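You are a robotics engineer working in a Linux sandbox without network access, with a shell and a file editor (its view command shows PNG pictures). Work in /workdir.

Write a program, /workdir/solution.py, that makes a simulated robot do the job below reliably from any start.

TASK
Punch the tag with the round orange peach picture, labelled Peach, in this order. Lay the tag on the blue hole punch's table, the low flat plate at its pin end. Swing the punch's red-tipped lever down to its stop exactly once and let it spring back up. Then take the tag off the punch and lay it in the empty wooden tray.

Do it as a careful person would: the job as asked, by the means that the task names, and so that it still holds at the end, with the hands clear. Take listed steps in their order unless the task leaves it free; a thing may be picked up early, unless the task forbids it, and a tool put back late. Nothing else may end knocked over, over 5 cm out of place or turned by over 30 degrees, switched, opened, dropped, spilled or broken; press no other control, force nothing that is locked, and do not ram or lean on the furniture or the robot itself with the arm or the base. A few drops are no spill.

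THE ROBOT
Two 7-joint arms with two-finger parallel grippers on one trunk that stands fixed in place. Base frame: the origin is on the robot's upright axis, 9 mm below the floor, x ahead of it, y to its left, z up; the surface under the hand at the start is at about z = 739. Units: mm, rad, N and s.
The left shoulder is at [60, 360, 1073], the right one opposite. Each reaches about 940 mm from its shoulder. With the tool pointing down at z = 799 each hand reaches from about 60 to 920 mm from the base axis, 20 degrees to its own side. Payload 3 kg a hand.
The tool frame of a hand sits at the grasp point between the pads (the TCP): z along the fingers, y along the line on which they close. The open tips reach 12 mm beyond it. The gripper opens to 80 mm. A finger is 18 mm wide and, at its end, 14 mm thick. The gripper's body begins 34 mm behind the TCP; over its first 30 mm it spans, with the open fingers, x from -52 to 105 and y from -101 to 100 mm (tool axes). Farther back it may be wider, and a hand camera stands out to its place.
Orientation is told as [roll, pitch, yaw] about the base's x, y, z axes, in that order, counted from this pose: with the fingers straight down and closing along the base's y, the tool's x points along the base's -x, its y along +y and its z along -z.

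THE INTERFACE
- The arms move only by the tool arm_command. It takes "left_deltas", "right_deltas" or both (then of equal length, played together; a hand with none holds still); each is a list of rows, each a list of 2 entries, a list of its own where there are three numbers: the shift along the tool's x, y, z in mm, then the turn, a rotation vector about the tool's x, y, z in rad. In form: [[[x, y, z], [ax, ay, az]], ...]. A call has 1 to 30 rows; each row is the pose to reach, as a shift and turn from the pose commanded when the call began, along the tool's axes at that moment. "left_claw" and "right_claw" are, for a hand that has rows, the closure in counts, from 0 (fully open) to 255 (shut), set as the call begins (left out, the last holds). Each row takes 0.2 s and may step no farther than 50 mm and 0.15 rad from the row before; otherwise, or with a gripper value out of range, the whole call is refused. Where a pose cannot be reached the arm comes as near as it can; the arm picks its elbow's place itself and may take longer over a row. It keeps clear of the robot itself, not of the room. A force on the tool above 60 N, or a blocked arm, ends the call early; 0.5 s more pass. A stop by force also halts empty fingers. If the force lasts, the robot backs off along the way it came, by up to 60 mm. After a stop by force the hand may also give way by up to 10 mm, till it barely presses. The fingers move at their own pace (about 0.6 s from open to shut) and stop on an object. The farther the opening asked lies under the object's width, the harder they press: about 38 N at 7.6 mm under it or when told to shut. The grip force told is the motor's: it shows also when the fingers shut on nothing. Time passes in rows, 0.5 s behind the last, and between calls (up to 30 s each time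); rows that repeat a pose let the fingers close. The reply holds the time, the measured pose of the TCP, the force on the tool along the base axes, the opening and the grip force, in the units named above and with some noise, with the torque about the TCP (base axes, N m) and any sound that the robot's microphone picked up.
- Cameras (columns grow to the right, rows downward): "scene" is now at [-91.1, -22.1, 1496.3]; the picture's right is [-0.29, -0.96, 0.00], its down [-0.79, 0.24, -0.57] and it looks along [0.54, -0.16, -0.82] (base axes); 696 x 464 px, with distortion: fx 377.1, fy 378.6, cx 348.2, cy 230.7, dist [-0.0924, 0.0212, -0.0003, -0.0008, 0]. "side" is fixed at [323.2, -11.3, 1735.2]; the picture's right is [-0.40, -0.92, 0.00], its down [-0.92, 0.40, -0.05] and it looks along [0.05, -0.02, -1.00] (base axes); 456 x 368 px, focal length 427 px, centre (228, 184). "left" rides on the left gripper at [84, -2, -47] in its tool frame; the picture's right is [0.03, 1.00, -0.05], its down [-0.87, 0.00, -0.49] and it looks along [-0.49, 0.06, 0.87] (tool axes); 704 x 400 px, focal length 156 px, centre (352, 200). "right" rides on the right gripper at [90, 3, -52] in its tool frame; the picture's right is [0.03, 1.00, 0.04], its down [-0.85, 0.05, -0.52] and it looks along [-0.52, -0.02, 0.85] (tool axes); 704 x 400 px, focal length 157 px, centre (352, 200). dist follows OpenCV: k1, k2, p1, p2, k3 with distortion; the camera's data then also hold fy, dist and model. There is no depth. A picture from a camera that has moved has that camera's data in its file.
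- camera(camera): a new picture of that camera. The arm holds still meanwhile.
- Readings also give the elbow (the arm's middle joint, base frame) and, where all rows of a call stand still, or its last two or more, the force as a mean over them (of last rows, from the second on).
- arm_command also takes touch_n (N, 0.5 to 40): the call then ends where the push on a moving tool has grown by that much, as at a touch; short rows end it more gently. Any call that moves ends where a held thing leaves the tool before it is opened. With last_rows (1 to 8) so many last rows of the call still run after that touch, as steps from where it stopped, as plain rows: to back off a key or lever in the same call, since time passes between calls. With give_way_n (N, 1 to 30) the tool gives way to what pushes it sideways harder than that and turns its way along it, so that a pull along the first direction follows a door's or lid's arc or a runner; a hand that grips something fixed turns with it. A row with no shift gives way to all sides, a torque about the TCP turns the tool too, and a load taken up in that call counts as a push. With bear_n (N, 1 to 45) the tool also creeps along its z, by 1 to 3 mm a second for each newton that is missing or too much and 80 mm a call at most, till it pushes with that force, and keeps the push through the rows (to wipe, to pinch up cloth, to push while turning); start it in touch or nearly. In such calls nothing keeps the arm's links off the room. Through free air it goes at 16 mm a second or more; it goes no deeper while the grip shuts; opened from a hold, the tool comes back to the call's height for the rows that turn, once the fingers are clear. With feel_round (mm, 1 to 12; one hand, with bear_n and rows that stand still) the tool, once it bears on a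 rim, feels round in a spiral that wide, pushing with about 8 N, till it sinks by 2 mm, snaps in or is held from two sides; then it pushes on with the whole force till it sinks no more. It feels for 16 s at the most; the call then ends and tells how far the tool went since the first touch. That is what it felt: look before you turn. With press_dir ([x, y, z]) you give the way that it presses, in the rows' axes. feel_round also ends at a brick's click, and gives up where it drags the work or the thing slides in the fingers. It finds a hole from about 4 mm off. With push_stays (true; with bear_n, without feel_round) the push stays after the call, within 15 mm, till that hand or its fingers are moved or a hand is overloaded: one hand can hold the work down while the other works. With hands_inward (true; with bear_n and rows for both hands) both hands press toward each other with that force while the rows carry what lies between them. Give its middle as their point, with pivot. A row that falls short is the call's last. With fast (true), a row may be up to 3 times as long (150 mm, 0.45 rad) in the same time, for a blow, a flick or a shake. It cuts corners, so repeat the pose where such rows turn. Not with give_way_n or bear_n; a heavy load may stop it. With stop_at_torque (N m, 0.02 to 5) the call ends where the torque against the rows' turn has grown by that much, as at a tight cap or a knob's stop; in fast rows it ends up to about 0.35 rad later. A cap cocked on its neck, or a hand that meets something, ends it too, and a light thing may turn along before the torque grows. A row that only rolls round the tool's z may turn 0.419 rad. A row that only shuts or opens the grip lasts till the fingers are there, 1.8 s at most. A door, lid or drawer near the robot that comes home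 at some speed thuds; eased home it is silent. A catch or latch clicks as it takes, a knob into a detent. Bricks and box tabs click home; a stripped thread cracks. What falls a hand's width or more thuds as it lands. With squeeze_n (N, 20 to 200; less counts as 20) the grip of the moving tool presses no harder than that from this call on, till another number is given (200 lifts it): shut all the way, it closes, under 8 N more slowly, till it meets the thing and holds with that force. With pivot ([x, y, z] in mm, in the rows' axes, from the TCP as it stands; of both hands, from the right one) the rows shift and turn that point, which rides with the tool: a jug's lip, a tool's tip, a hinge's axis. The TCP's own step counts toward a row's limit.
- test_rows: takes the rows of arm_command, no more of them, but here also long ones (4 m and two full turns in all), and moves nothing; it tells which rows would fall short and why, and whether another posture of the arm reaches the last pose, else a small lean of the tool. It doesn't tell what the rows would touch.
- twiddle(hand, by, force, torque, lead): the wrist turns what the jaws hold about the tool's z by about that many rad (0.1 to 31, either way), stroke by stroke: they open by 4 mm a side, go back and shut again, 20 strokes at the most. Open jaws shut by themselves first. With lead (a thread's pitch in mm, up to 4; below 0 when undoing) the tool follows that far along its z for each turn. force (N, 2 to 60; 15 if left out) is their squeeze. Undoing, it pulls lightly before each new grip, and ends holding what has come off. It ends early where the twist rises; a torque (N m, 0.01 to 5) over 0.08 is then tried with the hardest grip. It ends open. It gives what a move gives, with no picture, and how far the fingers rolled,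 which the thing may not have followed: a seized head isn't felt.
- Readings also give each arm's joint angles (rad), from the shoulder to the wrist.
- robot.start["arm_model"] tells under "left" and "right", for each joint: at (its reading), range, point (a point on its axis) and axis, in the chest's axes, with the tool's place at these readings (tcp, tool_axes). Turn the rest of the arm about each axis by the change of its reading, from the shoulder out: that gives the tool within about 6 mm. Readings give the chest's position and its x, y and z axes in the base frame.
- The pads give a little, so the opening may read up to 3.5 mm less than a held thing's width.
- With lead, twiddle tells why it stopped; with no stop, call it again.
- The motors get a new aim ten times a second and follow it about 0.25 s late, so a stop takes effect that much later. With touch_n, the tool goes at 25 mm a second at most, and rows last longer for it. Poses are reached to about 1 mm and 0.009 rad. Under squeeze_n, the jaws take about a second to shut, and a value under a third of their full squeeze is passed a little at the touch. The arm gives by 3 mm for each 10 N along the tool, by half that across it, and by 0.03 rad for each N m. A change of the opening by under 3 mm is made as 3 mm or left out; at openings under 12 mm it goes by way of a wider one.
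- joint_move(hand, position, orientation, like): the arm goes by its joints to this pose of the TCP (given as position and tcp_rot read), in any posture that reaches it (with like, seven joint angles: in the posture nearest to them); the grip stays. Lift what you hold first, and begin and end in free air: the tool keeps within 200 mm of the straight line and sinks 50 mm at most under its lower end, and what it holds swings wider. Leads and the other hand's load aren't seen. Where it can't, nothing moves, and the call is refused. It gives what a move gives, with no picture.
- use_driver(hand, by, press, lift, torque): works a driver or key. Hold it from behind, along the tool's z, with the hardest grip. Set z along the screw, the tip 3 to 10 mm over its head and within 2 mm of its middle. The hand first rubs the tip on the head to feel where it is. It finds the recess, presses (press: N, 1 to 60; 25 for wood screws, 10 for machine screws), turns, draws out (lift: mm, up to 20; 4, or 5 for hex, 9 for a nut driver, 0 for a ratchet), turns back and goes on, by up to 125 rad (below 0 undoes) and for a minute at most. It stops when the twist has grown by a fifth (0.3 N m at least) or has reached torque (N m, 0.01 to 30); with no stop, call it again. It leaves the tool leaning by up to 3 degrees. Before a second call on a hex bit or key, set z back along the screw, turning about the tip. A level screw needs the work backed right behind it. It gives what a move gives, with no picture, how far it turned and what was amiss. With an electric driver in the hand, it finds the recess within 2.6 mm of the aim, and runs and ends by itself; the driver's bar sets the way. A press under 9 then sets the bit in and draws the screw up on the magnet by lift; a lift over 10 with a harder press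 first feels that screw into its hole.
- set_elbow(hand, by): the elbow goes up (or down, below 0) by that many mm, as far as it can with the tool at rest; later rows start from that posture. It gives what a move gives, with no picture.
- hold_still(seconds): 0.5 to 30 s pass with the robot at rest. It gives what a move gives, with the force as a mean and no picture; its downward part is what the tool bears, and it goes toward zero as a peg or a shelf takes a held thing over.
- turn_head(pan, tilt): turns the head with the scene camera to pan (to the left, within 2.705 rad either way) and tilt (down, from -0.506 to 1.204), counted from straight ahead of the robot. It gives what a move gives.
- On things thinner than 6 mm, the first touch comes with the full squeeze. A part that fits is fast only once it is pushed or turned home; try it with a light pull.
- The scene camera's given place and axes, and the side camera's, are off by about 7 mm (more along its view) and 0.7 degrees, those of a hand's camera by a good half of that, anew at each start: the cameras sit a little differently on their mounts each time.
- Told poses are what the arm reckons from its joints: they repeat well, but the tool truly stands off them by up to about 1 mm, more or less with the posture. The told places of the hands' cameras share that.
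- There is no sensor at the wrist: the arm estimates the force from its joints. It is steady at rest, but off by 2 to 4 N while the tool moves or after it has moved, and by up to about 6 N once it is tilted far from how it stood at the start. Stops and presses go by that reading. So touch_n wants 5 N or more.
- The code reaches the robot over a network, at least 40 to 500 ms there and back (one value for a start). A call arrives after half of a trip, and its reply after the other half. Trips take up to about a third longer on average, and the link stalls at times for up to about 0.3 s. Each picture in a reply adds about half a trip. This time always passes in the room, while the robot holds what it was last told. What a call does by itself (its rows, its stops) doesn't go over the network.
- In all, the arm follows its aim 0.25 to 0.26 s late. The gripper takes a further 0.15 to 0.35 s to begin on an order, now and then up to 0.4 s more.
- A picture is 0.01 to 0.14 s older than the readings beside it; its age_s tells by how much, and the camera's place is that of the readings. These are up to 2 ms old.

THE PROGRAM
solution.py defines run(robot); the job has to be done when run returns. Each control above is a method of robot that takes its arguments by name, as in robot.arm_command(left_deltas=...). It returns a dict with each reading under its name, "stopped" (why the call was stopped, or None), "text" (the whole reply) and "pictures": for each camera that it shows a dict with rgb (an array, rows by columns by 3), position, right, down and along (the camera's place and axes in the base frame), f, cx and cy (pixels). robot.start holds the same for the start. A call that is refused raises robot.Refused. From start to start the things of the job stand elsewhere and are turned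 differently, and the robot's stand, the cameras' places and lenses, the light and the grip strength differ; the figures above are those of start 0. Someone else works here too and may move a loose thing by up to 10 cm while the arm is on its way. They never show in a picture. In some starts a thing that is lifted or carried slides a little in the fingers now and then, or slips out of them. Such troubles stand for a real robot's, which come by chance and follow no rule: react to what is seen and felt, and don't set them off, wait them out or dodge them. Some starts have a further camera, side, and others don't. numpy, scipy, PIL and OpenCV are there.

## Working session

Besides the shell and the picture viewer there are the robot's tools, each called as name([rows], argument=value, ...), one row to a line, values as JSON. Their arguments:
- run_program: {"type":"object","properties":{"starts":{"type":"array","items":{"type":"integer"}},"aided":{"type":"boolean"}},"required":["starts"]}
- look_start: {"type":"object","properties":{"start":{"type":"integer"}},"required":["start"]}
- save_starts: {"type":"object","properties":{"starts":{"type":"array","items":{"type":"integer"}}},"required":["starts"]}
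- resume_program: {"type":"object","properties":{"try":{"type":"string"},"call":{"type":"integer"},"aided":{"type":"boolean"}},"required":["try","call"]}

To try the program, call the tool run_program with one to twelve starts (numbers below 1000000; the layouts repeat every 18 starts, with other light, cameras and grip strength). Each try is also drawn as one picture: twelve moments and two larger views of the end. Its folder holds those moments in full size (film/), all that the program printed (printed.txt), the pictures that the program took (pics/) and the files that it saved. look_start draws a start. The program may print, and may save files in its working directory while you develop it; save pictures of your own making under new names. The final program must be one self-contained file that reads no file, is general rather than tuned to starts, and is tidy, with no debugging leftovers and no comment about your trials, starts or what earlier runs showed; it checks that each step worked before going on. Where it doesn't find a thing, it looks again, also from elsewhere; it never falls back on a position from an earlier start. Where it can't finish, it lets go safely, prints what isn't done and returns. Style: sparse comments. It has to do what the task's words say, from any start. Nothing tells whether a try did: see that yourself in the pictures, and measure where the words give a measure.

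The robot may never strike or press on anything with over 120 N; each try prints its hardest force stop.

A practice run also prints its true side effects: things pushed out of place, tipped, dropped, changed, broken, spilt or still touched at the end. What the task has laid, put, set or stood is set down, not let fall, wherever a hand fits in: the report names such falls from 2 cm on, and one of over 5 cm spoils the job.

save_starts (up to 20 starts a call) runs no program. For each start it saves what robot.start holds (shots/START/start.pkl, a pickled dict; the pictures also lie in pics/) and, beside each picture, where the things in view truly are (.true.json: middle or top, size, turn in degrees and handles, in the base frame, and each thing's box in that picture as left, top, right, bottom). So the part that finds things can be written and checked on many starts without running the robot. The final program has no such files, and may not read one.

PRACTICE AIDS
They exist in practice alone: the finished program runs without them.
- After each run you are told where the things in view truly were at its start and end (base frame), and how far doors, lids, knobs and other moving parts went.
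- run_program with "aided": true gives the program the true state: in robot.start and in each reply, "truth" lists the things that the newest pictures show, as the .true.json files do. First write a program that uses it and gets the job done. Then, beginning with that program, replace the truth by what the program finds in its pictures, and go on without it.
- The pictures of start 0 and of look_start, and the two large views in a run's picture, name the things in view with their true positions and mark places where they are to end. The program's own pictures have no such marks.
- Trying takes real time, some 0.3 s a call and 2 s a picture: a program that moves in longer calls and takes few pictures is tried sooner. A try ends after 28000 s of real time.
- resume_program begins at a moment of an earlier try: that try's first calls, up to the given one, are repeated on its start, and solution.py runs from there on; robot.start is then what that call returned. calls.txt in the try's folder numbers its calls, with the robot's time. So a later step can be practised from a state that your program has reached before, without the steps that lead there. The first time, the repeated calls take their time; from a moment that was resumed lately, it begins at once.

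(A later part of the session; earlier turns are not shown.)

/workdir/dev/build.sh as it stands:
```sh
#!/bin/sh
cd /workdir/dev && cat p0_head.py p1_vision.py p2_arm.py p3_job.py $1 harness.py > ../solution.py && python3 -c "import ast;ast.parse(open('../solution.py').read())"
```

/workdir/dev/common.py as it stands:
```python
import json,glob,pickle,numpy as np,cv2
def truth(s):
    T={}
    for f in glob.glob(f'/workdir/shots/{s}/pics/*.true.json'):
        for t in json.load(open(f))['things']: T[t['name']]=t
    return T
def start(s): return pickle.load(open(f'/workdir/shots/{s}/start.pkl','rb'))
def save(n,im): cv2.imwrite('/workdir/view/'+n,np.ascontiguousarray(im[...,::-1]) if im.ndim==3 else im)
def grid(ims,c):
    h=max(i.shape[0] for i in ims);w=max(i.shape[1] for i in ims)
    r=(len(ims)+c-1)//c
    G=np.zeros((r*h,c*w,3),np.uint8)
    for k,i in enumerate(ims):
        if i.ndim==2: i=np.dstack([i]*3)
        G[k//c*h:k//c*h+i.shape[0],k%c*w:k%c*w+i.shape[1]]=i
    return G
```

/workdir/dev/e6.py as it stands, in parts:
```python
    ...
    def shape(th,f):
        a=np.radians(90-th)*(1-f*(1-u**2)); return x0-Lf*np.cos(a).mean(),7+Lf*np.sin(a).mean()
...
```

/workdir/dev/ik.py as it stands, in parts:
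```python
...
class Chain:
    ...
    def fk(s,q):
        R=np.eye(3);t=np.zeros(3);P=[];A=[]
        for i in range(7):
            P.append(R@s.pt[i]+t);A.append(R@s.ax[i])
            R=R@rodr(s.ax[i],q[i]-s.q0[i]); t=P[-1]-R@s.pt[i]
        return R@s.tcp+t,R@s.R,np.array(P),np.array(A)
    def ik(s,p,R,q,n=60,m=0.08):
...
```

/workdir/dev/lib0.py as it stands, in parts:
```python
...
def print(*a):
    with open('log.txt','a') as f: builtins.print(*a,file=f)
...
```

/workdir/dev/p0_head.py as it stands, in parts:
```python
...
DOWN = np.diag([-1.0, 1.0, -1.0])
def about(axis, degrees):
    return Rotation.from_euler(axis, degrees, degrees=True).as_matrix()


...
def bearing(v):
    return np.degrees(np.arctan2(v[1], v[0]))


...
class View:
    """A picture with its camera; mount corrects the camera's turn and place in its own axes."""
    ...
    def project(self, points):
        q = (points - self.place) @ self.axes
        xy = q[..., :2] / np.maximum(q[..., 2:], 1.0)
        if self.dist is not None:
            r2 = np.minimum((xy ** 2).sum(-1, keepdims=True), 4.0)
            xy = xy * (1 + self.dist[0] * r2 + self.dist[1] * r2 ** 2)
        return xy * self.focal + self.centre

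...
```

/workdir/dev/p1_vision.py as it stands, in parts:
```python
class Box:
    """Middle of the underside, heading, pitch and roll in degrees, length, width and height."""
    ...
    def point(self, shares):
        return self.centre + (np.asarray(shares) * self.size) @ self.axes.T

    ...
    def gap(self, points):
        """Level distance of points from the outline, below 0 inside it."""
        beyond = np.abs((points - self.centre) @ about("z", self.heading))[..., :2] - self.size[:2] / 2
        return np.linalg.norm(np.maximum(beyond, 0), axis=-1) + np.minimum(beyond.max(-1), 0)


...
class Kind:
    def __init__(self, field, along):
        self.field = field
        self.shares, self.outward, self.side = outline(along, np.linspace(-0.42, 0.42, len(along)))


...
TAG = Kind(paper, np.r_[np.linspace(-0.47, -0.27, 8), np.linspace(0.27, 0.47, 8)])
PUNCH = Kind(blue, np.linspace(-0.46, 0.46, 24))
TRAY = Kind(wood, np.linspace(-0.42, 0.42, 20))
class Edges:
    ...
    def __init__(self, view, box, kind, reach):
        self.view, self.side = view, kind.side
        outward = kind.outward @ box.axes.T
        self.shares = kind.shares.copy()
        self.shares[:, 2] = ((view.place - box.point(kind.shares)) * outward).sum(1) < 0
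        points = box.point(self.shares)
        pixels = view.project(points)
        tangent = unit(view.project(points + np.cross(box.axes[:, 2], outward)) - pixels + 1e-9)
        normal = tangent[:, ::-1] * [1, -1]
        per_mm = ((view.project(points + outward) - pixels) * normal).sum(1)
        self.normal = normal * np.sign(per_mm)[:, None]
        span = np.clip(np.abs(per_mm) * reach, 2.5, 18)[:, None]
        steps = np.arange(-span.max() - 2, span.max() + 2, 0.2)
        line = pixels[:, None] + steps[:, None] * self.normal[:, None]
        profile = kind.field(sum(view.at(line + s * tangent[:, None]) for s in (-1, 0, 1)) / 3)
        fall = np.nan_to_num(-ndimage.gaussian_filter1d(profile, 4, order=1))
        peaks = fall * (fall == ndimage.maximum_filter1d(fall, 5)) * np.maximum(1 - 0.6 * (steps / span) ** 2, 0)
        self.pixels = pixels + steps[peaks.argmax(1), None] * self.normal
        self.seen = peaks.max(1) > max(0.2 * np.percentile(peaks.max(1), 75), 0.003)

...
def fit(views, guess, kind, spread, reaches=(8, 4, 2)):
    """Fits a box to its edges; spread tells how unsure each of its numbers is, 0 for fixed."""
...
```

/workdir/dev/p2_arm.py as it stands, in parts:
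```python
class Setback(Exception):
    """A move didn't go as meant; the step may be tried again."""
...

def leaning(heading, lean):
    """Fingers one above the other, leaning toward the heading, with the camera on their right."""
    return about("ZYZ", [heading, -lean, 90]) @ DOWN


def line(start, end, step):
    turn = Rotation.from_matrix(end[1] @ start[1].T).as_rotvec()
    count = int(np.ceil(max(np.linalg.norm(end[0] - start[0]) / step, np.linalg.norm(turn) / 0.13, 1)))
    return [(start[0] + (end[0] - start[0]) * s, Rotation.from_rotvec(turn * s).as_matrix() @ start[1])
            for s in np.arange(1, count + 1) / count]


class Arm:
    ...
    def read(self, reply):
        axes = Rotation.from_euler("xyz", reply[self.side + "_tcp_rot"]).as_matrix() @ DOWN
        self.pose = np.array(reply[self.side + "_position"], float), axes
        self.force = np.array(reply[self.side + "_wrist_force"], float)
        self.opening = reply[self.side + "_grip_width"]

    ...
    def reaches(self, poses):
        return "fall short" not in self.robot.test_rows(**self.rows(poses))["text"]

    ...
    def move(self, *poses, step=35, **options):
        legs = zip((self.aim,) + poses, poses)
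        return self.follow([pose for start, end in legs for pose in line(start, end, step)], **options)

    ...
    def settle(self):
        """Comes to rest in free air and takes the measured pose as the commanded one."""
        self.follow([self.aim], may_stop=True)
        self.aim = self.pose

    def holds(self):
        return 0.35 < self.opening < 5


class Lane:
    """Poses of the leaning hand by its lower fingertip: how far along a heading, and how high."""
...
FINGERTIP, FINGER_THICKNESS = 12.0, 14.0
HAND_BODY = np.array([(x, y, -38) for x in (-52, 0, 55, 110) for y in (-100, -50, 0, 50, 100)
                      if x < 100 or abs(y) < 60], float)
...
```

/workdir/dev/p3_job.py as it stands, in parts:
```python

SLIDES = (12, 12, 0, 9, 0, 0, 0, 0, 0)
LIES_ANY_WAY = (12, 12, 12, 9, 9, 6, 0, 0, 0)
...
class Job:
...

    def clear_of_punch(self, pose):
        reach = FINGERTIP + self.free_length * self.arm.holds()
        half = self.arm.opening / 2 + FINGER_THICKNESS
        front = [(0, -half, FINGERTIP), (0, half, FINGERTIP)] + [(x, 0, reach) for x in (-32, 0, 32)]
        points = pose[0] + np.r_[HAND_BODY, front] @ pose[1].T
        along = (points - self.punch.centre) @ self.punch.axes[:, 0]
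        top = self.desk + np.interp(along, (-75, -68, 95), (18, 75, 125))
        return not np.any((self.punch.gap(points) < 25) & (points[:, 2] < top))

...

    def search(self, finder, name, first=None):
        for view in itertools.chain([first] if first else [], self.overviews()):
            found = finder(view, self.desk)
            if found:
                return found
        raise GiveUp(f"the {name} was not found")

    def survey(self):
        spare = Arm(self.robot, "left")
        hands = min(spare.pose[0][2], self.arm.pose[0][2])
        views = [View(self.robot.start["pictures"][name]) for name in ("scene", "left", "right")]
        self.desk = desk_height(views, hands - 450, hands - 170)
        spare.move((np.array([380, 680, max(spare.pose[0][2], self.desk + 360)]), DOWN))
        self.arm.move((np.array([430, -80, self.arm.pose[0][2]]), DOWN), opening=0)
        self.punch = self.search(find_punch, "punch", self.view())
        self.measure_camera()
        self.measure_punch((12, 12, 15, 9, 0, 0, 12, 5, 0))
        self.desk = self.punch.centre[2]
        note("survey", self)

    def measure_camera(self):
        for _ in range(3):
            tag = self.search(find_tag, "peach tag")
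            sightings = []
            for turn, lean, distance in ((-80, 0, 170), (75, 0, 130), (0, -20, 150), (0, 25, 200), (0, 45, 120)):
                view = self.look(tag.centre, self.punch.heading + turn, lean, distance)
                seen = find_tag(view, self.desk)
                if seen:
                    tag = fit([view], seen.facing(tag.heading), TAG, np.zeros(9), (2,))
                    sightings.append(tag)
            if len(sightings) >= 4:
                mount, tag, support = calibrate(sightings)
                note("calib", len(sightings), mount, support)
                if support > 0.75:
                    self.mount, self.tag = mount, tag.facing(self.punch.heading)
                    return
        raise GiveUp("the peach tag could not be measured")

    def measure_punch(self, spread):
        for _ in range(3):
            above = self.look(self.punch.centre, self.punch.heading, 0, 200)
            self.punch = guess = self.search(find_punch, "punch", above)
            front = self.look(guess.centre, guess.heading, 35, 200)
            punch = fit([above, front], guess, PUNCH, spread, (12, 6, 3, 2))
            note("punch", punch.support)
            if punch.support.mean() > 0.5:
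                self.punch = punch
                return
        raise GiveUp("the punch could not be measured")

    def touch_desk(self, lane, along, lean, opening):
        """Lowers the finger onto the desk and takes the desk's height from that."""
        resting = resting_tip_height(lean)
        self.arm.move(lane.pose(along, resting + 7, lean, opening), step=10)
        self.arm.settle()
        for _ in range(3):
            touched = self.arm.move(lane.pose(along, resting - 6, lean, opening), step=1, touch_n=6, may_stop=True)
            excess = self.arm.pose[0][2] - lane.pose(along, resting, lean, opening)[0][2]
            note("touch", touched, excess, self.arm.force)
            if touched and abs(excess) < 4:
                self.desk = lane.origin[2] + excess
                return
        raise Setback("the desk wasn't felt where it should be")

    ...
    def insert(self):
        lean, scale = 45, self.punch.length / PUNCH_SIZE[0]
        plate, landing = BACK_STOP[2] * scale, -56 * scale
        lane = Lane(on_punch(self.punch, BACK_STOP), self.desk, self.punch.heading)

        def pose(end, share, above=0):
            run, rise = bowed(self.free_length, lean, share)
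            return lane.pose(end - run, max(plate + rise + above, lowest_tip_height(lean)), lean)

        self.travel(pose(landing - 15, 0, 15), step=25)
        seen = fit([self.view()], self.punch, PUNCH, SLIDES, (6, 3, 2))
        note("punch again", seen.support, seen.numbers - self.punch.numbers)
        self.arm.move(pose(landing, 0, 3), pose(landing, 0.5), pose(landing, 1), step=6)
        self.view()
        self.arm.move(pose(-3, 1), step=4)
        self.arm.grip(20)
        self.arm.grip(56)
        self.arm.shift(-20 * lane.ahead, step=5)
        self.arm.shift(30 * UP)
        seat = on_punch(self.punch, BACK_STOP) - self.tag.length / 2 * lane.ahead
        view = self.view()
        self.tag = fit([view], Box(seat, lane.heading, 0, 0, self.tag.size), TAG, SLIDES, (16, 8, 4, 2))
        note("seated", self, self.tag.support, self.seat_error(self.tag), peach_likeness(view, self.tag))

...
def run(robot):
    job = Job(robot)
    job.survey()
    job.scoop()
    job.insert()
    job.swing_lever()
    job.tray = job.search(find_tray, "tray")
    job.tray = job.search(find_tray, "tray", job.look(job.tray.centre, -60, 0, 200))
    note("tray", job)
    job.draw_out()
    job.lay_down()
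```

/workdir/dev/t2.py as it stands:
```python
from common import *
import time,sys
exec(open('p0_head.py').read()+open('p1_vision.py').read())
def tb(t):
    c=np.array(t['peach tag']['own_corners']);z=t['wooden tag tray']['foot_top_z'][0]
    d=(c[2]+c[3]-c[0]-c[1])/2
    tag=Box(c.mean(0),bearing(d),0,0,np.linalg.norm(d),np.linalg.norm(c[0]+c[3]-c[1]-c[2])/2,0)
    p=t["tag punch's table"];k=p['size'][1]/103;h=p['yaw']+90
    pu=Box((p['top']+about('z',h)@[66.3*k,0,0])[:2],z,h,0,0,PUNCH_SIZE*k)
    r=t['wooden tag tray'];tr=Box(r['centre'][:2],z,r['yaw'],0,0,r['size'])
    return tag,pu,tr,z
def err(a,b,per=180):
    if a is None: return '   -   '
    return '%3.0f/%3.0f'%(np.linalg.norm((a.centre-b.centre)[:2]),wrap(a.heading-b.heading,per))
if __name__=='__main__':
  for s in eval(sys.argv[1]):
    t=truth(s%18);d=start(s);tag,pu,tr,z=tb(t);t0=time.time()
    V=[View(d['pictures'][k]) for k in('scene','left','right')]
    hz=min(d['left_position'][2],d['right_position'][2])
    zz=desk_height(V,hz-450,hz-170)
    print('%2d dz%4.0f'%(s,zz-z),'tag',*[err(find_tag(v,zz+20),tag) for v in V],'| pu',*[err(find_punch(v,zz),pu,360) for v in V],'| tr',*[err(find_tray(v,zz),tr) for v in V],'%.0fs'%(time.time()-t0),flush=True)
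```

```bash
cd /workdir/dev; cat > t5.py <<'E'
from ik import Chain
from t2 import *
exec(open('p2_arm.py').read())
def go(C,q,cur,pose):
    for p in line(cur,pose,60): q2,ok=C.ik(p[0],p[1],q); q=q2
    return q,ok
for s in range(18):
    st=start(s);tag,pu,tr,z=tb(truth(s));C=Chain(st,'right')
    beta=bearing(tag.centre-[60,-360,0]); out='%2d b%.0f '%(s,beta)
    q=C.q0;cur=(C.tcp,C.R)
    for d,lean,roll,dist in ((0,25,-70,170),(30,35,-20,150),(0,25,110,130),(0,15,50,150),(-30,45,70,170),(None,45,90,120),(None,45,90,15)):
        A=about('ZYZ',[tag.heading if d is None else beta+d,-lean,roll])@DOWN
        pose=(tag.centre-A@[25,0,dist],A)
        if dist==15: pose=Lane(tag.point((-.5,0,0)),z,tag.heading).pose(12,11,45,66)
        q2,ok=go(C,q,cur,pose)
        if ok: q,cur=q2,pose
        P=C.fk(q2)[2]
        out+=' %s(q4 %.2f q7 %.1f)'%('ok' if ok else 'NO',q2[3],q2[6])
    print(out)
print(C.rng)
E
python3 t5.py
```

```text
 0 b49  ok(q4 1.86 q7 1.3) ok(q4 1.82 q7 -0.1) ok(q4 1.76 q7 -1.2) ok(q4 1.49 q7 -0.4) ok(q4 1.86 q7 0.8) ok(q4 1.51 q7 0.4) ok(q4 1.40 q7 0.4)
 1 b56  ok(q4 2.09 q7 1.3) ok(q4 2.02 q7 0.1) ok(q4 1.94 q7 -1.0) ok(q4 1.74 q7 -0.3) ok(q4 2.04 q7 0.9) ok(q4 1.74 q7 0.6) ok(q4 1.63 q7 0.6)
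 2 b54  ok(q4 1.73 q7 1.3) ok(q4 1.72 q7 -0.2) ok(q4 1.67 q7 -1.3) ok(q4 1.32 q7 -0.5) ok(q4 1.79 q7 0.6) ok(q4 1.38 q7 0.3) ok(q4 1.32 q7 0.3)
 3 b63  ok(q4 1.69 q7 1.3) ok(q4 1.68 q7 -0.2) ok(q4 1.63 q7 -1.3) ok(q4 1.26 q7 -0.6) ok(q4 1.75 q7 0.6) ok(q4 1.29 q7 0.3) ok(q4 1.23 q7 0.3)
 4 b54  ok(q4 1.86 q7 1.3) ok(q4 1.84 q7 -0.2) ok(q4 1.78 q7 -1.2) ok(q4 1.48 q7 -0.5) ok(q4 1.88 q7 0.7) ok(q4 1.48 q7 0.4) ok(q4 1.42 q7 0.4)
 5 b48  ok(q4 2.14 q7 1.3) ok(q4 2.05 q7 0.1) ok(q4 1.97 q7 -0.9) ok(q4 1.80 q7 -0.3) ok(q4 2.07 q7 1.0) ok(q4 1.77 q7 0.7) ok(q4 1.65 q7 0.7)
 6 b51  ok(q4 1.88 q7 1.2) ok(q4 1.81 q7 -0.1) ok(q4 1.74 q7 -1.1) ok(q4 1.51 q7 -0.4) ok(q4 1.83 q7 0.9) ok(q4 1.55 q7 0.5) ok(q4 1.38 q7 0.5)
 7 b59  ok(q4 1.64 q7 1.3) ok(q4 1.61 q7 -0.2) ok(q4 1.56 q7 -1.3) ok(q4 1.18 q7 -0.6) ok(q4 1.70 q7 0.6) ok(q4 1.28 q7 0.3) ok(q4 1.17 q7 0.3)
 8 b52  ok(q4 1.78 q7 1.3) ok(q4 1.77 q7 -0.2) ok(q4 1.72 q7 -1.3) ok(q4 1.39 q7 -0.5) ok(q4 1.83 q7 0.6) ok(q4 1.53 q7 0.3) ok(q4 1.43 q7 0.3)
 9 b53  ok(q4 1.83 q7 1.3) ok(q4 1.82 q7 -0.2) ok(q4 1.77 q7 -1.3) ok(q4 1.44 q7 -0.5) ok(q4 1.89 q7 0.6) ok(q4 1.48 q7 0.3) ok(q4 1.45 q7 0.4)
10 b59  ok(q4 1.67 q7 1.2) ok(q4 1.62 q7 -0.2) ok(q4 1.56 q7 -1.3) ok(q4 1.24 q7 -0.5) ok(q4 1.68 q7 0.7) ok(q4 1.30 q7 0.3) ok(q4 1.13 q7 0.3)
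11 b53  ok(q4 2.15 q7 1.3) ok(q4 2.08 q7 0.0) ok(q4 2.00 q7 -1.0) ok(q4 1.82 q7 -0.3) ok(q4 2.09 q7 1.0) ok(q4 1.76 q7 0.6) ok(q4 1.67 q7 0.7)
12 b58  ok(q4 1.75 q7 1.3) ok(q4 1.73 q7 -0.2) ok(q4 1.68 q7 -1.3) ok(q4 1.34 q7 -0.5) ok(q4 1.80 q7 0.6) ok(q4 1.48 q7 0.3) ok(q4 1.36 q7 0.3)
13 b62  ok(q4 1.58 q7 1.3) ok(q4 1.57 q7 -0.2) ok(q4 1.52 q7 -1.4) ok(q4 1.09 q7 -0.6) ok(q4 1.67 q7 0.5) ok(q4 1.19 q7 0.2) ok(q4 1.12 q7 0.2)
14 b57  ok(q4 1.67 q7 1.2) ok(q4 1.62 q7 -0.2) ok(q4 1.56 q7 -1.3) ok(q4 1.23 q7 -0.5) ok(q4 1.68 q7 0.7) ok(q4 1.31 q7 0.3) ok(q4 1.14 q7 0.3)
15 b54  ok(q4 1.71 q7 1.3) ok(q4 1.69 q7 -0.2) ok(q4 1.64 q7 -1.3) ok(q4 1.28 q7 -0.5) ok(q4 1.77 q7 0.6) ok(q4 1.33 q7 0.3) ok(q4 1.26 q7 0.3)
16 b55  ok(q4 1.77 q7 1.2) ok(q4 1.71 q7 -0.1) ok(q4 1.65 q7 -1.2) ok(q4 1.37 q7 -0.5) ok(q4 1.75 q7 0.8) ok(q4 1.46 q7 0.4) ok(q4 1.28 q7 0.4)
17 b61  ok(q4 1.65 q7 1.3) ok(q4 1.64 q7 -0.2) ok(q4 1.59 q7 -1.3) ok(q4 1.20 q7 -0.6) ok(q4 1.73 q7 0.5) ok(q4 1.30 q7 0.3) ok(q4 1.23 q7 0.3)
[[-2.86234  2.86234]
 [-1.72788  1.72788]
 [-2.86234  2.86234]
 [ 0.10472  3.03687]
 [-2.86234  2.86234]
 [-0.57596  3.12414]
 [-3.64774  2.07694]]
```

```bash
cd /workdir/dev; cat > ed.py <<'E'
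def sub(f,*pairs):
    s=open('/workdir/dev/'+f).read()
    for a,b in zip(pairs[::2],pairs[1::2]):
        assert a in s,a
        s=s.replace(a,b)
    open('/workdir/dev/'+f,'w').write(s)
def between(f,a,b,new):
    s=open('/workdir/dev/'+f).read();i=s.index(a);j=s.index(b,i+1) if b else len(s)
    open('/workdir/dev/'+f,'w').write(s[:i]+new+s[j:])
E
python3 - <<'E'
from ed import *
between('p3_job.py','    def clear_of_punch','    def search','''    def clear(self, pose):
        """Whether the hand and its load are above the low things on the desk and off the punch."""
        reach = FINGERTIP + self.free_length * self.arm.holds()
        half = self.arm.opening / 2 + FINGER_THICKNESS
        front = [(0, -half, FINGERTIP), (0, half, FINGERTIP)] + [(x, 0, reach) for x in (-32, 0, 32)]
        points = pose[0] + np.r_[HAND_BODY, front] @ pose[1].T
        along = (points - self.punch.centre) @ self.punch.axes[:, 0]
        top = np.where(self.punch.gap(points) < 25, np.interp(along, (-75, -68, 95), (25, 75, 125)), 25)
        return np.all(points[:, 2] > self.desk + top)

    def travel(self, pose, **options):
        for level in min(self.arm.aim[0][2], pose[0][2]) + np.arange(0, 200, 12):
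            ends = [(np.r_[place[:2], max(place[2], level)], axes) for place, axes in (self.arm.aim, pose)]
            if self.punch is None or all(map(self.clear, line(*ends, 15))):
                break
        if not self.arm.reaches(ends + [pose]):
            raise Setback("out of reach")
        self.arm.move(*ends, pose, **options)
        self.arm.settle()

    def look(self, target, distance, turn=0, lean=20, roll=50):
        """A picture from the hand, which leans away from its shoulder toward the target."""
        axes = leaning(bearing(target - SHOULDER) + turn, lean, roll)
        self.travel((target - axes @ (25, 0, distance), axes), opening=0)
        return self.view()

    def overviews(self):
        yield self.view("scene")
        for x, y in ((480, 100), (450, -200), (480, 330), (620, 150)):
            yield self.look(np.array([x, y, self.desk]), 250, lean=28)
            self.robot.turn_head(pan=float(np.arctan2(y, x)), tilt=0.95)
            yield self.view("scene")

''')
sub('p3_job.py','''            for turn, lean, distance in ((-80, 0, 170), (75, 0, 130), (0, -20, 150), (0, 25, 200), (0, 45, 120)):
                view = self.look(tag.centre, self.punch.heading + turn, lean, distance)
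''','''            for stance in ((170, 0, 25, -70), (150, 30, 35, -20), (130, 0, 25, 110), (190, -20, 45, 40), (120, -50, 45, 90)):
                view = self.look(tag.centre, *stance)
''','self.look(self.punch.centre, self.punch.heading, 0, 200)','self.look(self.punch.centre, 210, 30, 20, -40)',
'self.look(guess.centre, guess.heading, 35, 200)','self.look(guess.centre, 200, -50, 40, 90)',
'job.look(job.tray.centre, -60, 0, 200)','job.look(job.tray.centre, 190, lean=10, roll=0)',
'SLIDES = ','SHOULDER = np.array([60.0, -360.0, 1073.0])\nSLIDES = ','pose(landing - 15, 0, 15)','pose(landing - 15, 0, 17)',
'"punch", self.view())','"punch")')
sub('p2_arm.py','def leaning(heading, lean):','def leaning(heading, lean, roll=90):','[heading, -lean, 90]','[heading, -lean, roll]')
E
./build.sh
```

```text
(no output)
```

run_program(starts=[6], aided=true)

```text
start 6: the program ran to its end; ended at 57 s after 40 calls; force stops 0; side effects: none; picture: runs/011_start6/film.png
truly, at the start (base frame, mm): peach tag middle [545.0, 247.0, 713.0], its own corners [[493.0, 271.0, 713.0], [499.0, 214.0, 713.0], [596.0, 223.0, 713.0], [591.0, 281.0, 713.0]], 100% lying open; tag punch's table top [516.0, 88.0, 705.0], turned -89.0 degrees; tag punch lever middle [601.0, 90.0, 755.0], turned to -0.0 degrees (shut 0.0, open 21.0); wooden tag tray middle [449.0, -151.0, 702.0], turned -104.0 degrees; thread tension dial middle [722.0, -390.0, 916.0], turned to 90.0 degrees (shut 0.0, open 180.0); needle bar middle [753.0, -339.0, 826.0], slid to 0.0 (shut -1.0, open 21.0); bobbin cover middle [698.0, -340.0, 767.0], slid to 0.0 (shut 0.0, open 34.0); cream ribbon reel middle [545.0, 247.0, 703.0], turned 92.0 degrees; brown thread bobbin middle [715.0, -340.0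, 758.0], turned -88.0 degrees; presser foot middle [766.0, -338.0, 802.0], slid to 5.8 (shut 0.0, open 8.0); accessory drawer middle [743.0, -277.0, 731.0], slid to 0.0 (shut 0.0, open 52.0); journal page middle [700.0, 363.0, 694.0], its own corners [[628.0, 407.0, 694.0], [636.0, 309.0, 694.0], [773.0, 320.0, 694.0], [765.0, 418.0, 694.0]], 100% lying open; feed dog middle [752.0, -339.0, 766.0], slid to -0.0 (shut -1.0, open 3.0); muslin strip middle [688.0, 222.0, 694.0], its own corners [[633.0, 251.0, 694.0], [630.0, 204.0, 694.0], [742.0, 193.0, 694.0], [745.0, 240.0, 694.0]], 100% lying open; plum tag middle [696.0, -40.0, 694.0], its own corners [[648.0, -10.0, 694.0], [647.0, -67.0, 694.0], [744.0, -70.0, 694.0], [746.0, -12.0, 694.0]], 100% lying open; stitch width dial middle [717.0, -469.0, 887.0], turned to 96.0 degrees (shut 0.0, open 120.0)
truly, at the end (base frame, mm): peach tag middle [545.0, 247.0, 713.0], its own corners [[493.0, 271.0, 713.0], [499.0, 214.0, 713.0], [596.0, 223.0, 713.0], [591.0, 281.0, 713.0]], 100% lying open; tag punch's table top [516.0, 88.0, 705.0], turned -89.0 degrees; tag punch lever middle [601.0, 90.0, 755.0], turned to -0.0 degrees (shut 0.0, open 21.0); wooden tag tray middle [449.0, -151.0, 702.0], turned -104.0 degrees; cream ribbon reel middle [545.0, 247.0, 703.0], turned 92.0 degrees; tag punch middle [580.0, 90.0, 719.0], turned -89.0 degrees; muslin strip middle [688.0, 222.0, 694.0], its own corners [[633.0, 251.0, 694.0], [630.0, 204.0, 694.0], [742.0, 193.0, 694.0], [745.0, 240.0, 694.0]], 100% lying open; apple tag middle [692.0, 115.0, 694.0], its own corners [[643.0, 144.0, 694.0], [643.0, 87.0, 694.0], [741.0, 86.0, 694.0], [741.0, 144.0, 694.0]], 100% lying open; journal page middle [700.0, 363.0, 694.0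], its own corners [[628.0, 407.0, 694.0], [636.0, 309.0, 694.0], [773.0, 320.0, 694.0], [765.0, 418.0, 694.0]], 100% lying open; lemon tag middle [690.0, 38.0, 694.0], its own corners [[638.0, 60.0, 694.0], [646.0, 2.0, 694.0], [743.0, 15.0, 694.0], [735.0, 73.0, 694.0]], 100% lying open; pear picture middle [814.0, 226.0, 694.0], its own corners [[769.0, 256.0, 694.0], [766.0, 201.0, 694.0], [860.0, 197.0, 694.0], [862.0, 252.0, 694.0]], 100% lying open; cherry picture middle [816.0, 152.0, 694.0], its own corners [[767.0, 174.0, 694.0], [773.0, 119.0, 694.0], [866.0, 129.0, 694.0], [859.0, 185.0, 694.0]], 100% lying open; plum tag middle [696.0, -40.0, 694.0], its own corners [[648.0, -10.0, 694.0], [647.0, -67.0, 694.0], [744.0, -70.0, 694.0], [746.0, -12.0, 694.0]], 100% lying open; beige backing card middle [816.0, 68.0, 694.0], its own corners [[760.0, 97.0, 694.0], [764.0, 32.0, 694.0], [871.0, 39.0, 694.0], [867.0, 104.0, 694.0]], 100% lying open; brown backing card middle [818.0, -16.0, 694.0], its own corners [[765.0, 18.0, 694.0], [763.0, -47.0, 694.0], [871.0, -50.0, 694.0], [872.0, 15.0, 694.0]], 100% lying open; grey cover board middle [944.0, 233.0, 695.0], turned -81.0 degrees
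truly, parts that move: tag punch lever turns from 0 (shut) to 21 (open) degrees: -0 at the start, -0 to -0 on the way, -0 at the end; thread tension dial turns from 0 (shut) to 180 (open) degrees: 90 at the start, 90 to 90 on the way, 90 at the end; needle bar slides from -1 (shut) to 21 (open) mm: 0 at the start, 0 to 0 on the way, 0 at the end; bobbin cover slides from 0 (shut) to 34 (open) mm: 0 at the start, 0 to 0 on the way, 0 at the end; presser foot slides from 0 (shut) to 8 (open) mm: 5.8 at the start, 5.8 to 5.8 on the way, 5.8 at the end; accessory drawer slides from 0 (shut) to 52 (open) mm: 0 at the start, 0 to 0 on the way, 0 at the end; feed dog slides from -1 (shut) to 3 (open) mm: -0 at the start, -0 to -0 on the way, -0 at the end; stitch width dial turns from 0 (shut) to 120 (open) degrees: 96 at the start, 96 to 96 on the way, 96 at the end
CRASH
```

```bash
cd /workdir; cat $(ls -d runs/* | tail -1)/log.txt | grep -v "^c \|travel<look\|^m.*swing_lever"
```

```text
m 1 survey [ 566. -184.  954.] w 80.1 F [-1. -0. -0.] depth -229.5 x 70,-27 y 426,436 z 713,713,713 
m 2 survey [430. -80. 954.] w 0.0 F [ 0. -1. -0.] depth -229.6 x -64,-162 y 323,333 z 19,19,19 
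# 24 calib 5 [-0.    0.    0.01  0.16 -1.74  2.27] 0.98
# 32 punch [1.   0.5  0.9  0.52]
# 32 survey tag err [ 0.3  0.   0.9 -0.3  0.1] punch err [-4.4 -2.   6.4  0.4 -7.8] desk err 6.4
m 34 travel<reach_under [496. 243. 772.] w 65.6 F [ 0. -0.  1.] depth -29.1 x -0,-0 y 42,-27 z 19,19,19 
m 35 travel<reach_under [497. 242. 772.] w 65.6 F [ 0. -0.  1.] depth -29.2 x -0,-1 y 42,-27 z 19,19,19 
m 36 touch_desk<reach_under [498. 243. 751.] w 65.6 F [ 0. -0.  2.] depth -13.4 x 1,0 y 28,-41 z 19,19,19 
m 37 touch_desk<reach_under [498. 243. 751.] w 65.6 F [ 0. -1.  2.] depth -13.5 x 1,0 y 28,-41 z 19,19,19 
m 38 touch_desk<reach_under [497. 243. 737.] w 65.6 F [-0. -1.  3.] depth -4.4 x 1,0 y 18,-51 z 19,19,19 
# 38 touch False -5.99 [-0.3 -1.   3. ]
m 39 touch_desk<reach_under [497. 243. 737.] w 65.6 F [-0. -1.  3.] depth -4.5 x 1,0 y 18,-51 z 19,19,19 
# 39 touch False -5.89 [-0.3 -1.1  3. ]
m 40 touch_desk<reach_under [497. 243. 737.] w 65.6 F [-0. -1.  3.] depth -4.4 x 0,0 y 18,-51 z 19,19,19 
# 40 touch False -5.99 [-0.2 -1.1  3. ]
# Traceback (most recent call last):
  File "solution.py", line 785, in run
    try: _run(_Proxy(robot))
         ~~~~^^^^^^^^^^^^^^^
  File "solution.py", line 711, in run
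    job.scoop()
    ~~~~~~~~~^^
  File "solution.py", line 613, in scoop
    lane = self.reach_under(lean, opening)
  File "solution.py", line 602, in reach_under
    self.touch_desk(lane, -14, lean, opening)
    ~~~~~~~~~~~~~~~^^^^^^^^^^^^^^^^^^^^^^^^^^
  File "solution.py", line 596, in touch_desk
    raise Setback("the desk wasn't felt where it should be")
<run_path>.Setback: the desk wasn't felt where it should be
```

```bash
cd /workdir/dev; cat > rv.py <<'E'
from t2 import *
import os
np.set_printoptions(suppress=True,linewidth=200,precision=2)
def notes(run): return pickle.load(open(glob.glob(f'/workdir/runs/{run}/notes.pkl')[0],'rb'))
def pics(run): return sorted(f for f in glob.glob(f'/workdir/runs/{run}/pics/*right.png') if '/000_' not in f)
def load(f,mount=np.zeros(6)):
    d=json.load(open(f[:-4]+'.json'));d['rgb']=cv2.imread(f)[...,::-1];return View(d,mount)
def draw(v,boxes,size=420,pad=25,gamma=.7):
    P=[v.project(b.point([(a/2,c/2,h) for h in(0,1) for a,c in((-1,-1),(-1,1),(1,1),(1,-1))])) for b in boxes]
    lo=np.clip(np.min(P,(0,1))-pad,0,None);hi=np.minimum(np.max(P,(0,1))+pad,v.rgb.shape[1::-1]);sc=size/(hi-lo).max()
    im=cv2.warpAffine((255*(v.rgb/255)**gamma).astype(np.uint8),np.array([[sc,0,-lo[0]*sc],[0,sc,-lo[1]*sc]]),(size,size),flags=cv2.INTER_CUBIC)
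    for p,c in zip(P,((0,255,0),(255,0,255),(255,255,0))):
        p=((p-lo)*sc*16).astype(np.int32)
        cv2.polylines(im,[p[:4],p[4:]],True,c,1,cv2.LINE_AA,4)
    return im
E
python3 - <<'E'
from rv import *
r='011_start6';N=notes(r);m=N[0][2]['mount'];T=tb(truth(6));P=pics(r);print([os.path.basename(p) for p in P])
V=[load(p,m) for p in P[-2:]]
save('a.png',grid([draw(v,[T[1]],600) for v in V],2))
E
```

```text
['009_right.png', '015_right.png', '020_right.png', '025_right.png', '030_right.png', '035_right.png', '040_right.png']
```

View /workdir/view/a.png

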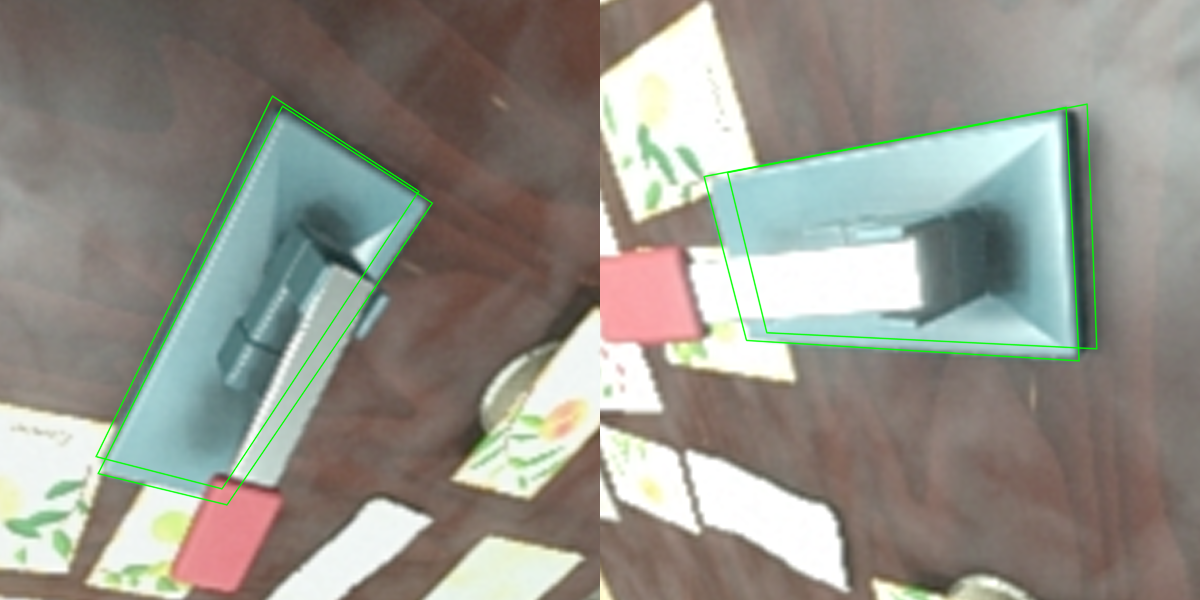

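```bash
cd /workdir/dev; python3 - <<'E'
from ed import *
sub('p1_vision.py','''    def __init__(self, field, along):
        self.field = field
''','''    """What marks a box's outline: a colour, from the share foot of its height on."""

    def __init__(self, field, along, foot=0.0):
        self.field, self.foot = field, foot
''','''        self.shares[:, 2] = ((view.place - box.point(kind.shares)) * outward).sum(1) < 0
''','''        self.shares[:, 2] = np.where(((view.place - box.point(kind.shares)) * outward).sum(1) < 0, 1, kind.foot)
''','PUNCH = Kind(blue, np.linspace(-0.46, 0.46, 24))','PUNCH = Kind(blue, np.linspace(-0.46, 0.46, 24), foot=0.4)')
E
python3 - <<'E'
from rv import *
r='011_start6';N=notes(r);m=N[0][2]['mount'];T=tb(truth(6));P=pics(r)
V=[load(p,m) for p in P[-2:]]
for foot in (0.2,.3,.4,.5,.6):
    PUNCH.foot=foot
    f=fit(V,Box(N[0][2]['punch']),PUNCH,(12, 12, 15, 9, 0, 0, 12, 5, 0),(12,6,3,2));print(foot,f.numbers-T[1].numbers,f.support)
E
```

```text
0.2 [-3.18 -0.73  4.27  0.47  0.    0.   -6.44 -0.47  0.83] [1.   0.52 0.9  0.58]
0.3 [-2.6  -0.52  3.12  0.51  0.    0.   -5.21 -0.04  0.83] [1.   0.6  0.9  0.58]
0.4 [-2.07 -0.31  1.94  0.51  0.    0.   -4.1   0.38  0.83] [1.   0.67 0.92 0.58]
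0.5 [-1.55 -0.11  0.88  0.46  0.    0.   -2.99  0.86  0.83] [1.   0.71 0.92 0.58]
0.6 [-1.23  0.08 -0.18  0.43  0.    0.   -2.25  1.31  0.83] [1.   0.67 0.9  0.58]
```

```bash
cd /workdir/dev; python3 - <<'E'
from ed import *
sub('p1_vision.py','foot=0.4','foot=0.5')
sub('p3_job.py','resting + 7','resting + 8','resting - 6','resting - 11','abs(excess) < 4','abs(excess) < 8')
E
./build.sh; cat > lg.sh <<'E'
#!/bin/bash
# lg.sh [pattern]  : logs of the latest run
cd /workdir; n=$(ls runs | tail -1 | cut -c1-3)
for d in runs/${2:-$n}_*; do echo "== $d"; grep -E "${1:-^#}" $d/log.txt | grep -v "travel<look\|^c "; done
E
chmod +x lg.sh
```

```text
(no output)
```

run_program(starts=[6], aided=true)

```text
start 6: the program ran to its end; ended at 168 s after 109 calls; force stops 0; side effects: none; picture: runs/012_start6/film.png
truly, at the start (base frame, mm): peach tag middle [545.0, 247.0, 713.0], its own corners [[493.0, 271.0, 713.0], [499.0, 214.0, 713.0], [596.0, 223.0, 713.0], [591.0, 281.0, 713.0]], 100% lying open; tag punch's table top [516.0, 88.0, 705.0], turned -89.0 degrees; tag punch lever middle [601.0, 90.0, 755.0], turned to -0.0 degrees (shut 0.0, open 21.0); wooden tag tray middle [449.0, -151.0, 702.0], turned -104.0 degrees; thread tension dial middle [722.0, -390.0, 916.0], turned to 90.0 degrees (shut 0.0, open 180.0); needle bar middle [753.0, -339.0, 826.0], slid to 0.0 (shut -1.0, open 21.0); bobbin cover middle [698.0, -340.0, 767.0], slid to 0.0 (shut 0.0, open 34.0); cream ribbon reel middle [545.0, 247.0, 703.0], turned 92.0 degrees; brown thread bobbin middle [715.0, -340.0, 758.0], turned -88.0 degrees; presser foot middle [766.0, -338.0, 802.0], slid to 5.8 (shut 0.0, open 8.0); accessory drawer middle [743.0, -277.0, 731.0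], slid to 0.0 (shut 0.0, open 52.0); journal page middle [700.0, 363.0, 694.0], its own corners [[628.0, 407.0, 694.0], [636.0, 309.0, 694.0], [773.0, 320.0, 694.0], [765.0, 418.0, 694.0]], 100% lying open; feed dog middle [752.0, -339.0, 766.0], slid to -0.0 (shut -1.0, open 3.0); muslin strip middle [688.0, 222.0, 694.0], its own corners [[633.0, 251.0, 694.0], [630.0, 204.0, 694.0], [742.0, 193.0, 694.0], [745.0, 240.0, 694.0]], 100% lying open; plum tag middle [696.0, -40.0, 694.0], its own corners [[648.0, -10.0, 694.0], [647.0, -67.0, 694.0], [744.0, -70.0, 694.0], [746.0, -12.0, 694.0]], 100% lying open; stitch width dial middle [717.0, -469.0, 887.0], turned to 96.0 degrees (shut 0.0, open 120.0)
truly, at the end (base frame, mm): peach tag middle [450.0, -141.0, 698.0], its own corners [[411.0, -182.0, 698.0], [468.0, -195.0, 698.0], [489.0, -99.0, 698.0], [433.0, -87.0, 698.0]], 100% lying open; tag punch's table top [516.0, 88.0, 705.0], turned -89.0 degrees; tag punch lever middle [602.0, 90.0, 756.0], turned to -0.0 degrees (shut 0.0, open 21.0); wooden tag tray middle [449.0, -151.0, 702.0], turned -104.0 degrees; bobbin cover middle [698.0, -340.0, 767.0], slid to 0.0 (shut 0.0, open 34.0); brown thread bobbin middle [715.0, -340.0, 758.0], turned -88.0 degrees; plum tag middle [696.0, -40.0, 694.0], its own corners [[648.0, -10.0, 694.0], [647.0, -67.0, 694.0], [744.0, -70.0, 694.0], [746.0, -12.0, 694.0]], 100% lying open; accessory drawer middle [743.0, -277.0, 731.0], slid to 0.0 (shut 0.0, open 52.0); tag punch middle [580.0, 90.0, 719.0], turned -89.0 degrees; needle bar middle [753.0, -339.0, 826.0], slid to 0.0 (shut -1.0, open 21.0); thread tension dial middle [722.0, -390.0, 916.0], turned to 90.0 degrees (shut 0.0, open 180.0); presser foot middle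 [766.0, -338.0, 802.0], slid to 5.8 (shut 0.0, open 8.0); lemon tag middle [690.0, 37.0, 694.0], its own corners [[637.0, 58.0, 694.0], [646.0, 1.0, 694.0], [743.0, 16.0, 694.0], [734.0, 73.0, 694.0]], 100% lying open; stitch width dial middle [717.0, -469.0, 887.0], turned to 96.0 degrees (shut 0.0, open 120.0); stitch length dial middle [707.0, -509.0, 887.0], turned to 60.0 degrees (shut 0.0, open 90.0); apple tag middle [690.0, 114.0, 694.0], its own corners [[641.0, 142.0, 694.0], [641.0, 84.0, 694.0], [739.0, 85.0, 694.0], [739.0, 143.0, 694.0]], 100% lying open
truly, parts that move: tag punch lever turns from 0 (shut) to 21 (open) degrees: -0 at the start, -0 to 21 on the way, -0 at the end; thread tension dial turns from 0 (shut) to 180 (open) degrees: 90 at the start, 90 to 90 on the way, 90 at the end; needle bar slides from -1 (shut) to 21 (open) mm: 0 at the start, 0 to 0 on the way, 0 at the end; bobbin cover slides from 0 (shut) to 34 (open) mm: 0 at the start, 0 to 0 on the way, 0 at the end; presser foot slides from 0 (shut) to 8 (open) mm: 5.8 at the start, 5.8 to 5.8 on the way, 5.8 at the end; accessory drawer slides from 0 (shut) to 52 (open) mm: 0 at the start, 0 to 0 on the way, 0 at the end; feed dog slides from -1 (shut) to 3 (open) mm: -0 at the start, -0 to -0 on the way, -0 at the end; stitch width dial turns from 0 (shut) to 120 (open) degrees: 96 at the start, 96 to 96 on the way, 96 at the end
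```

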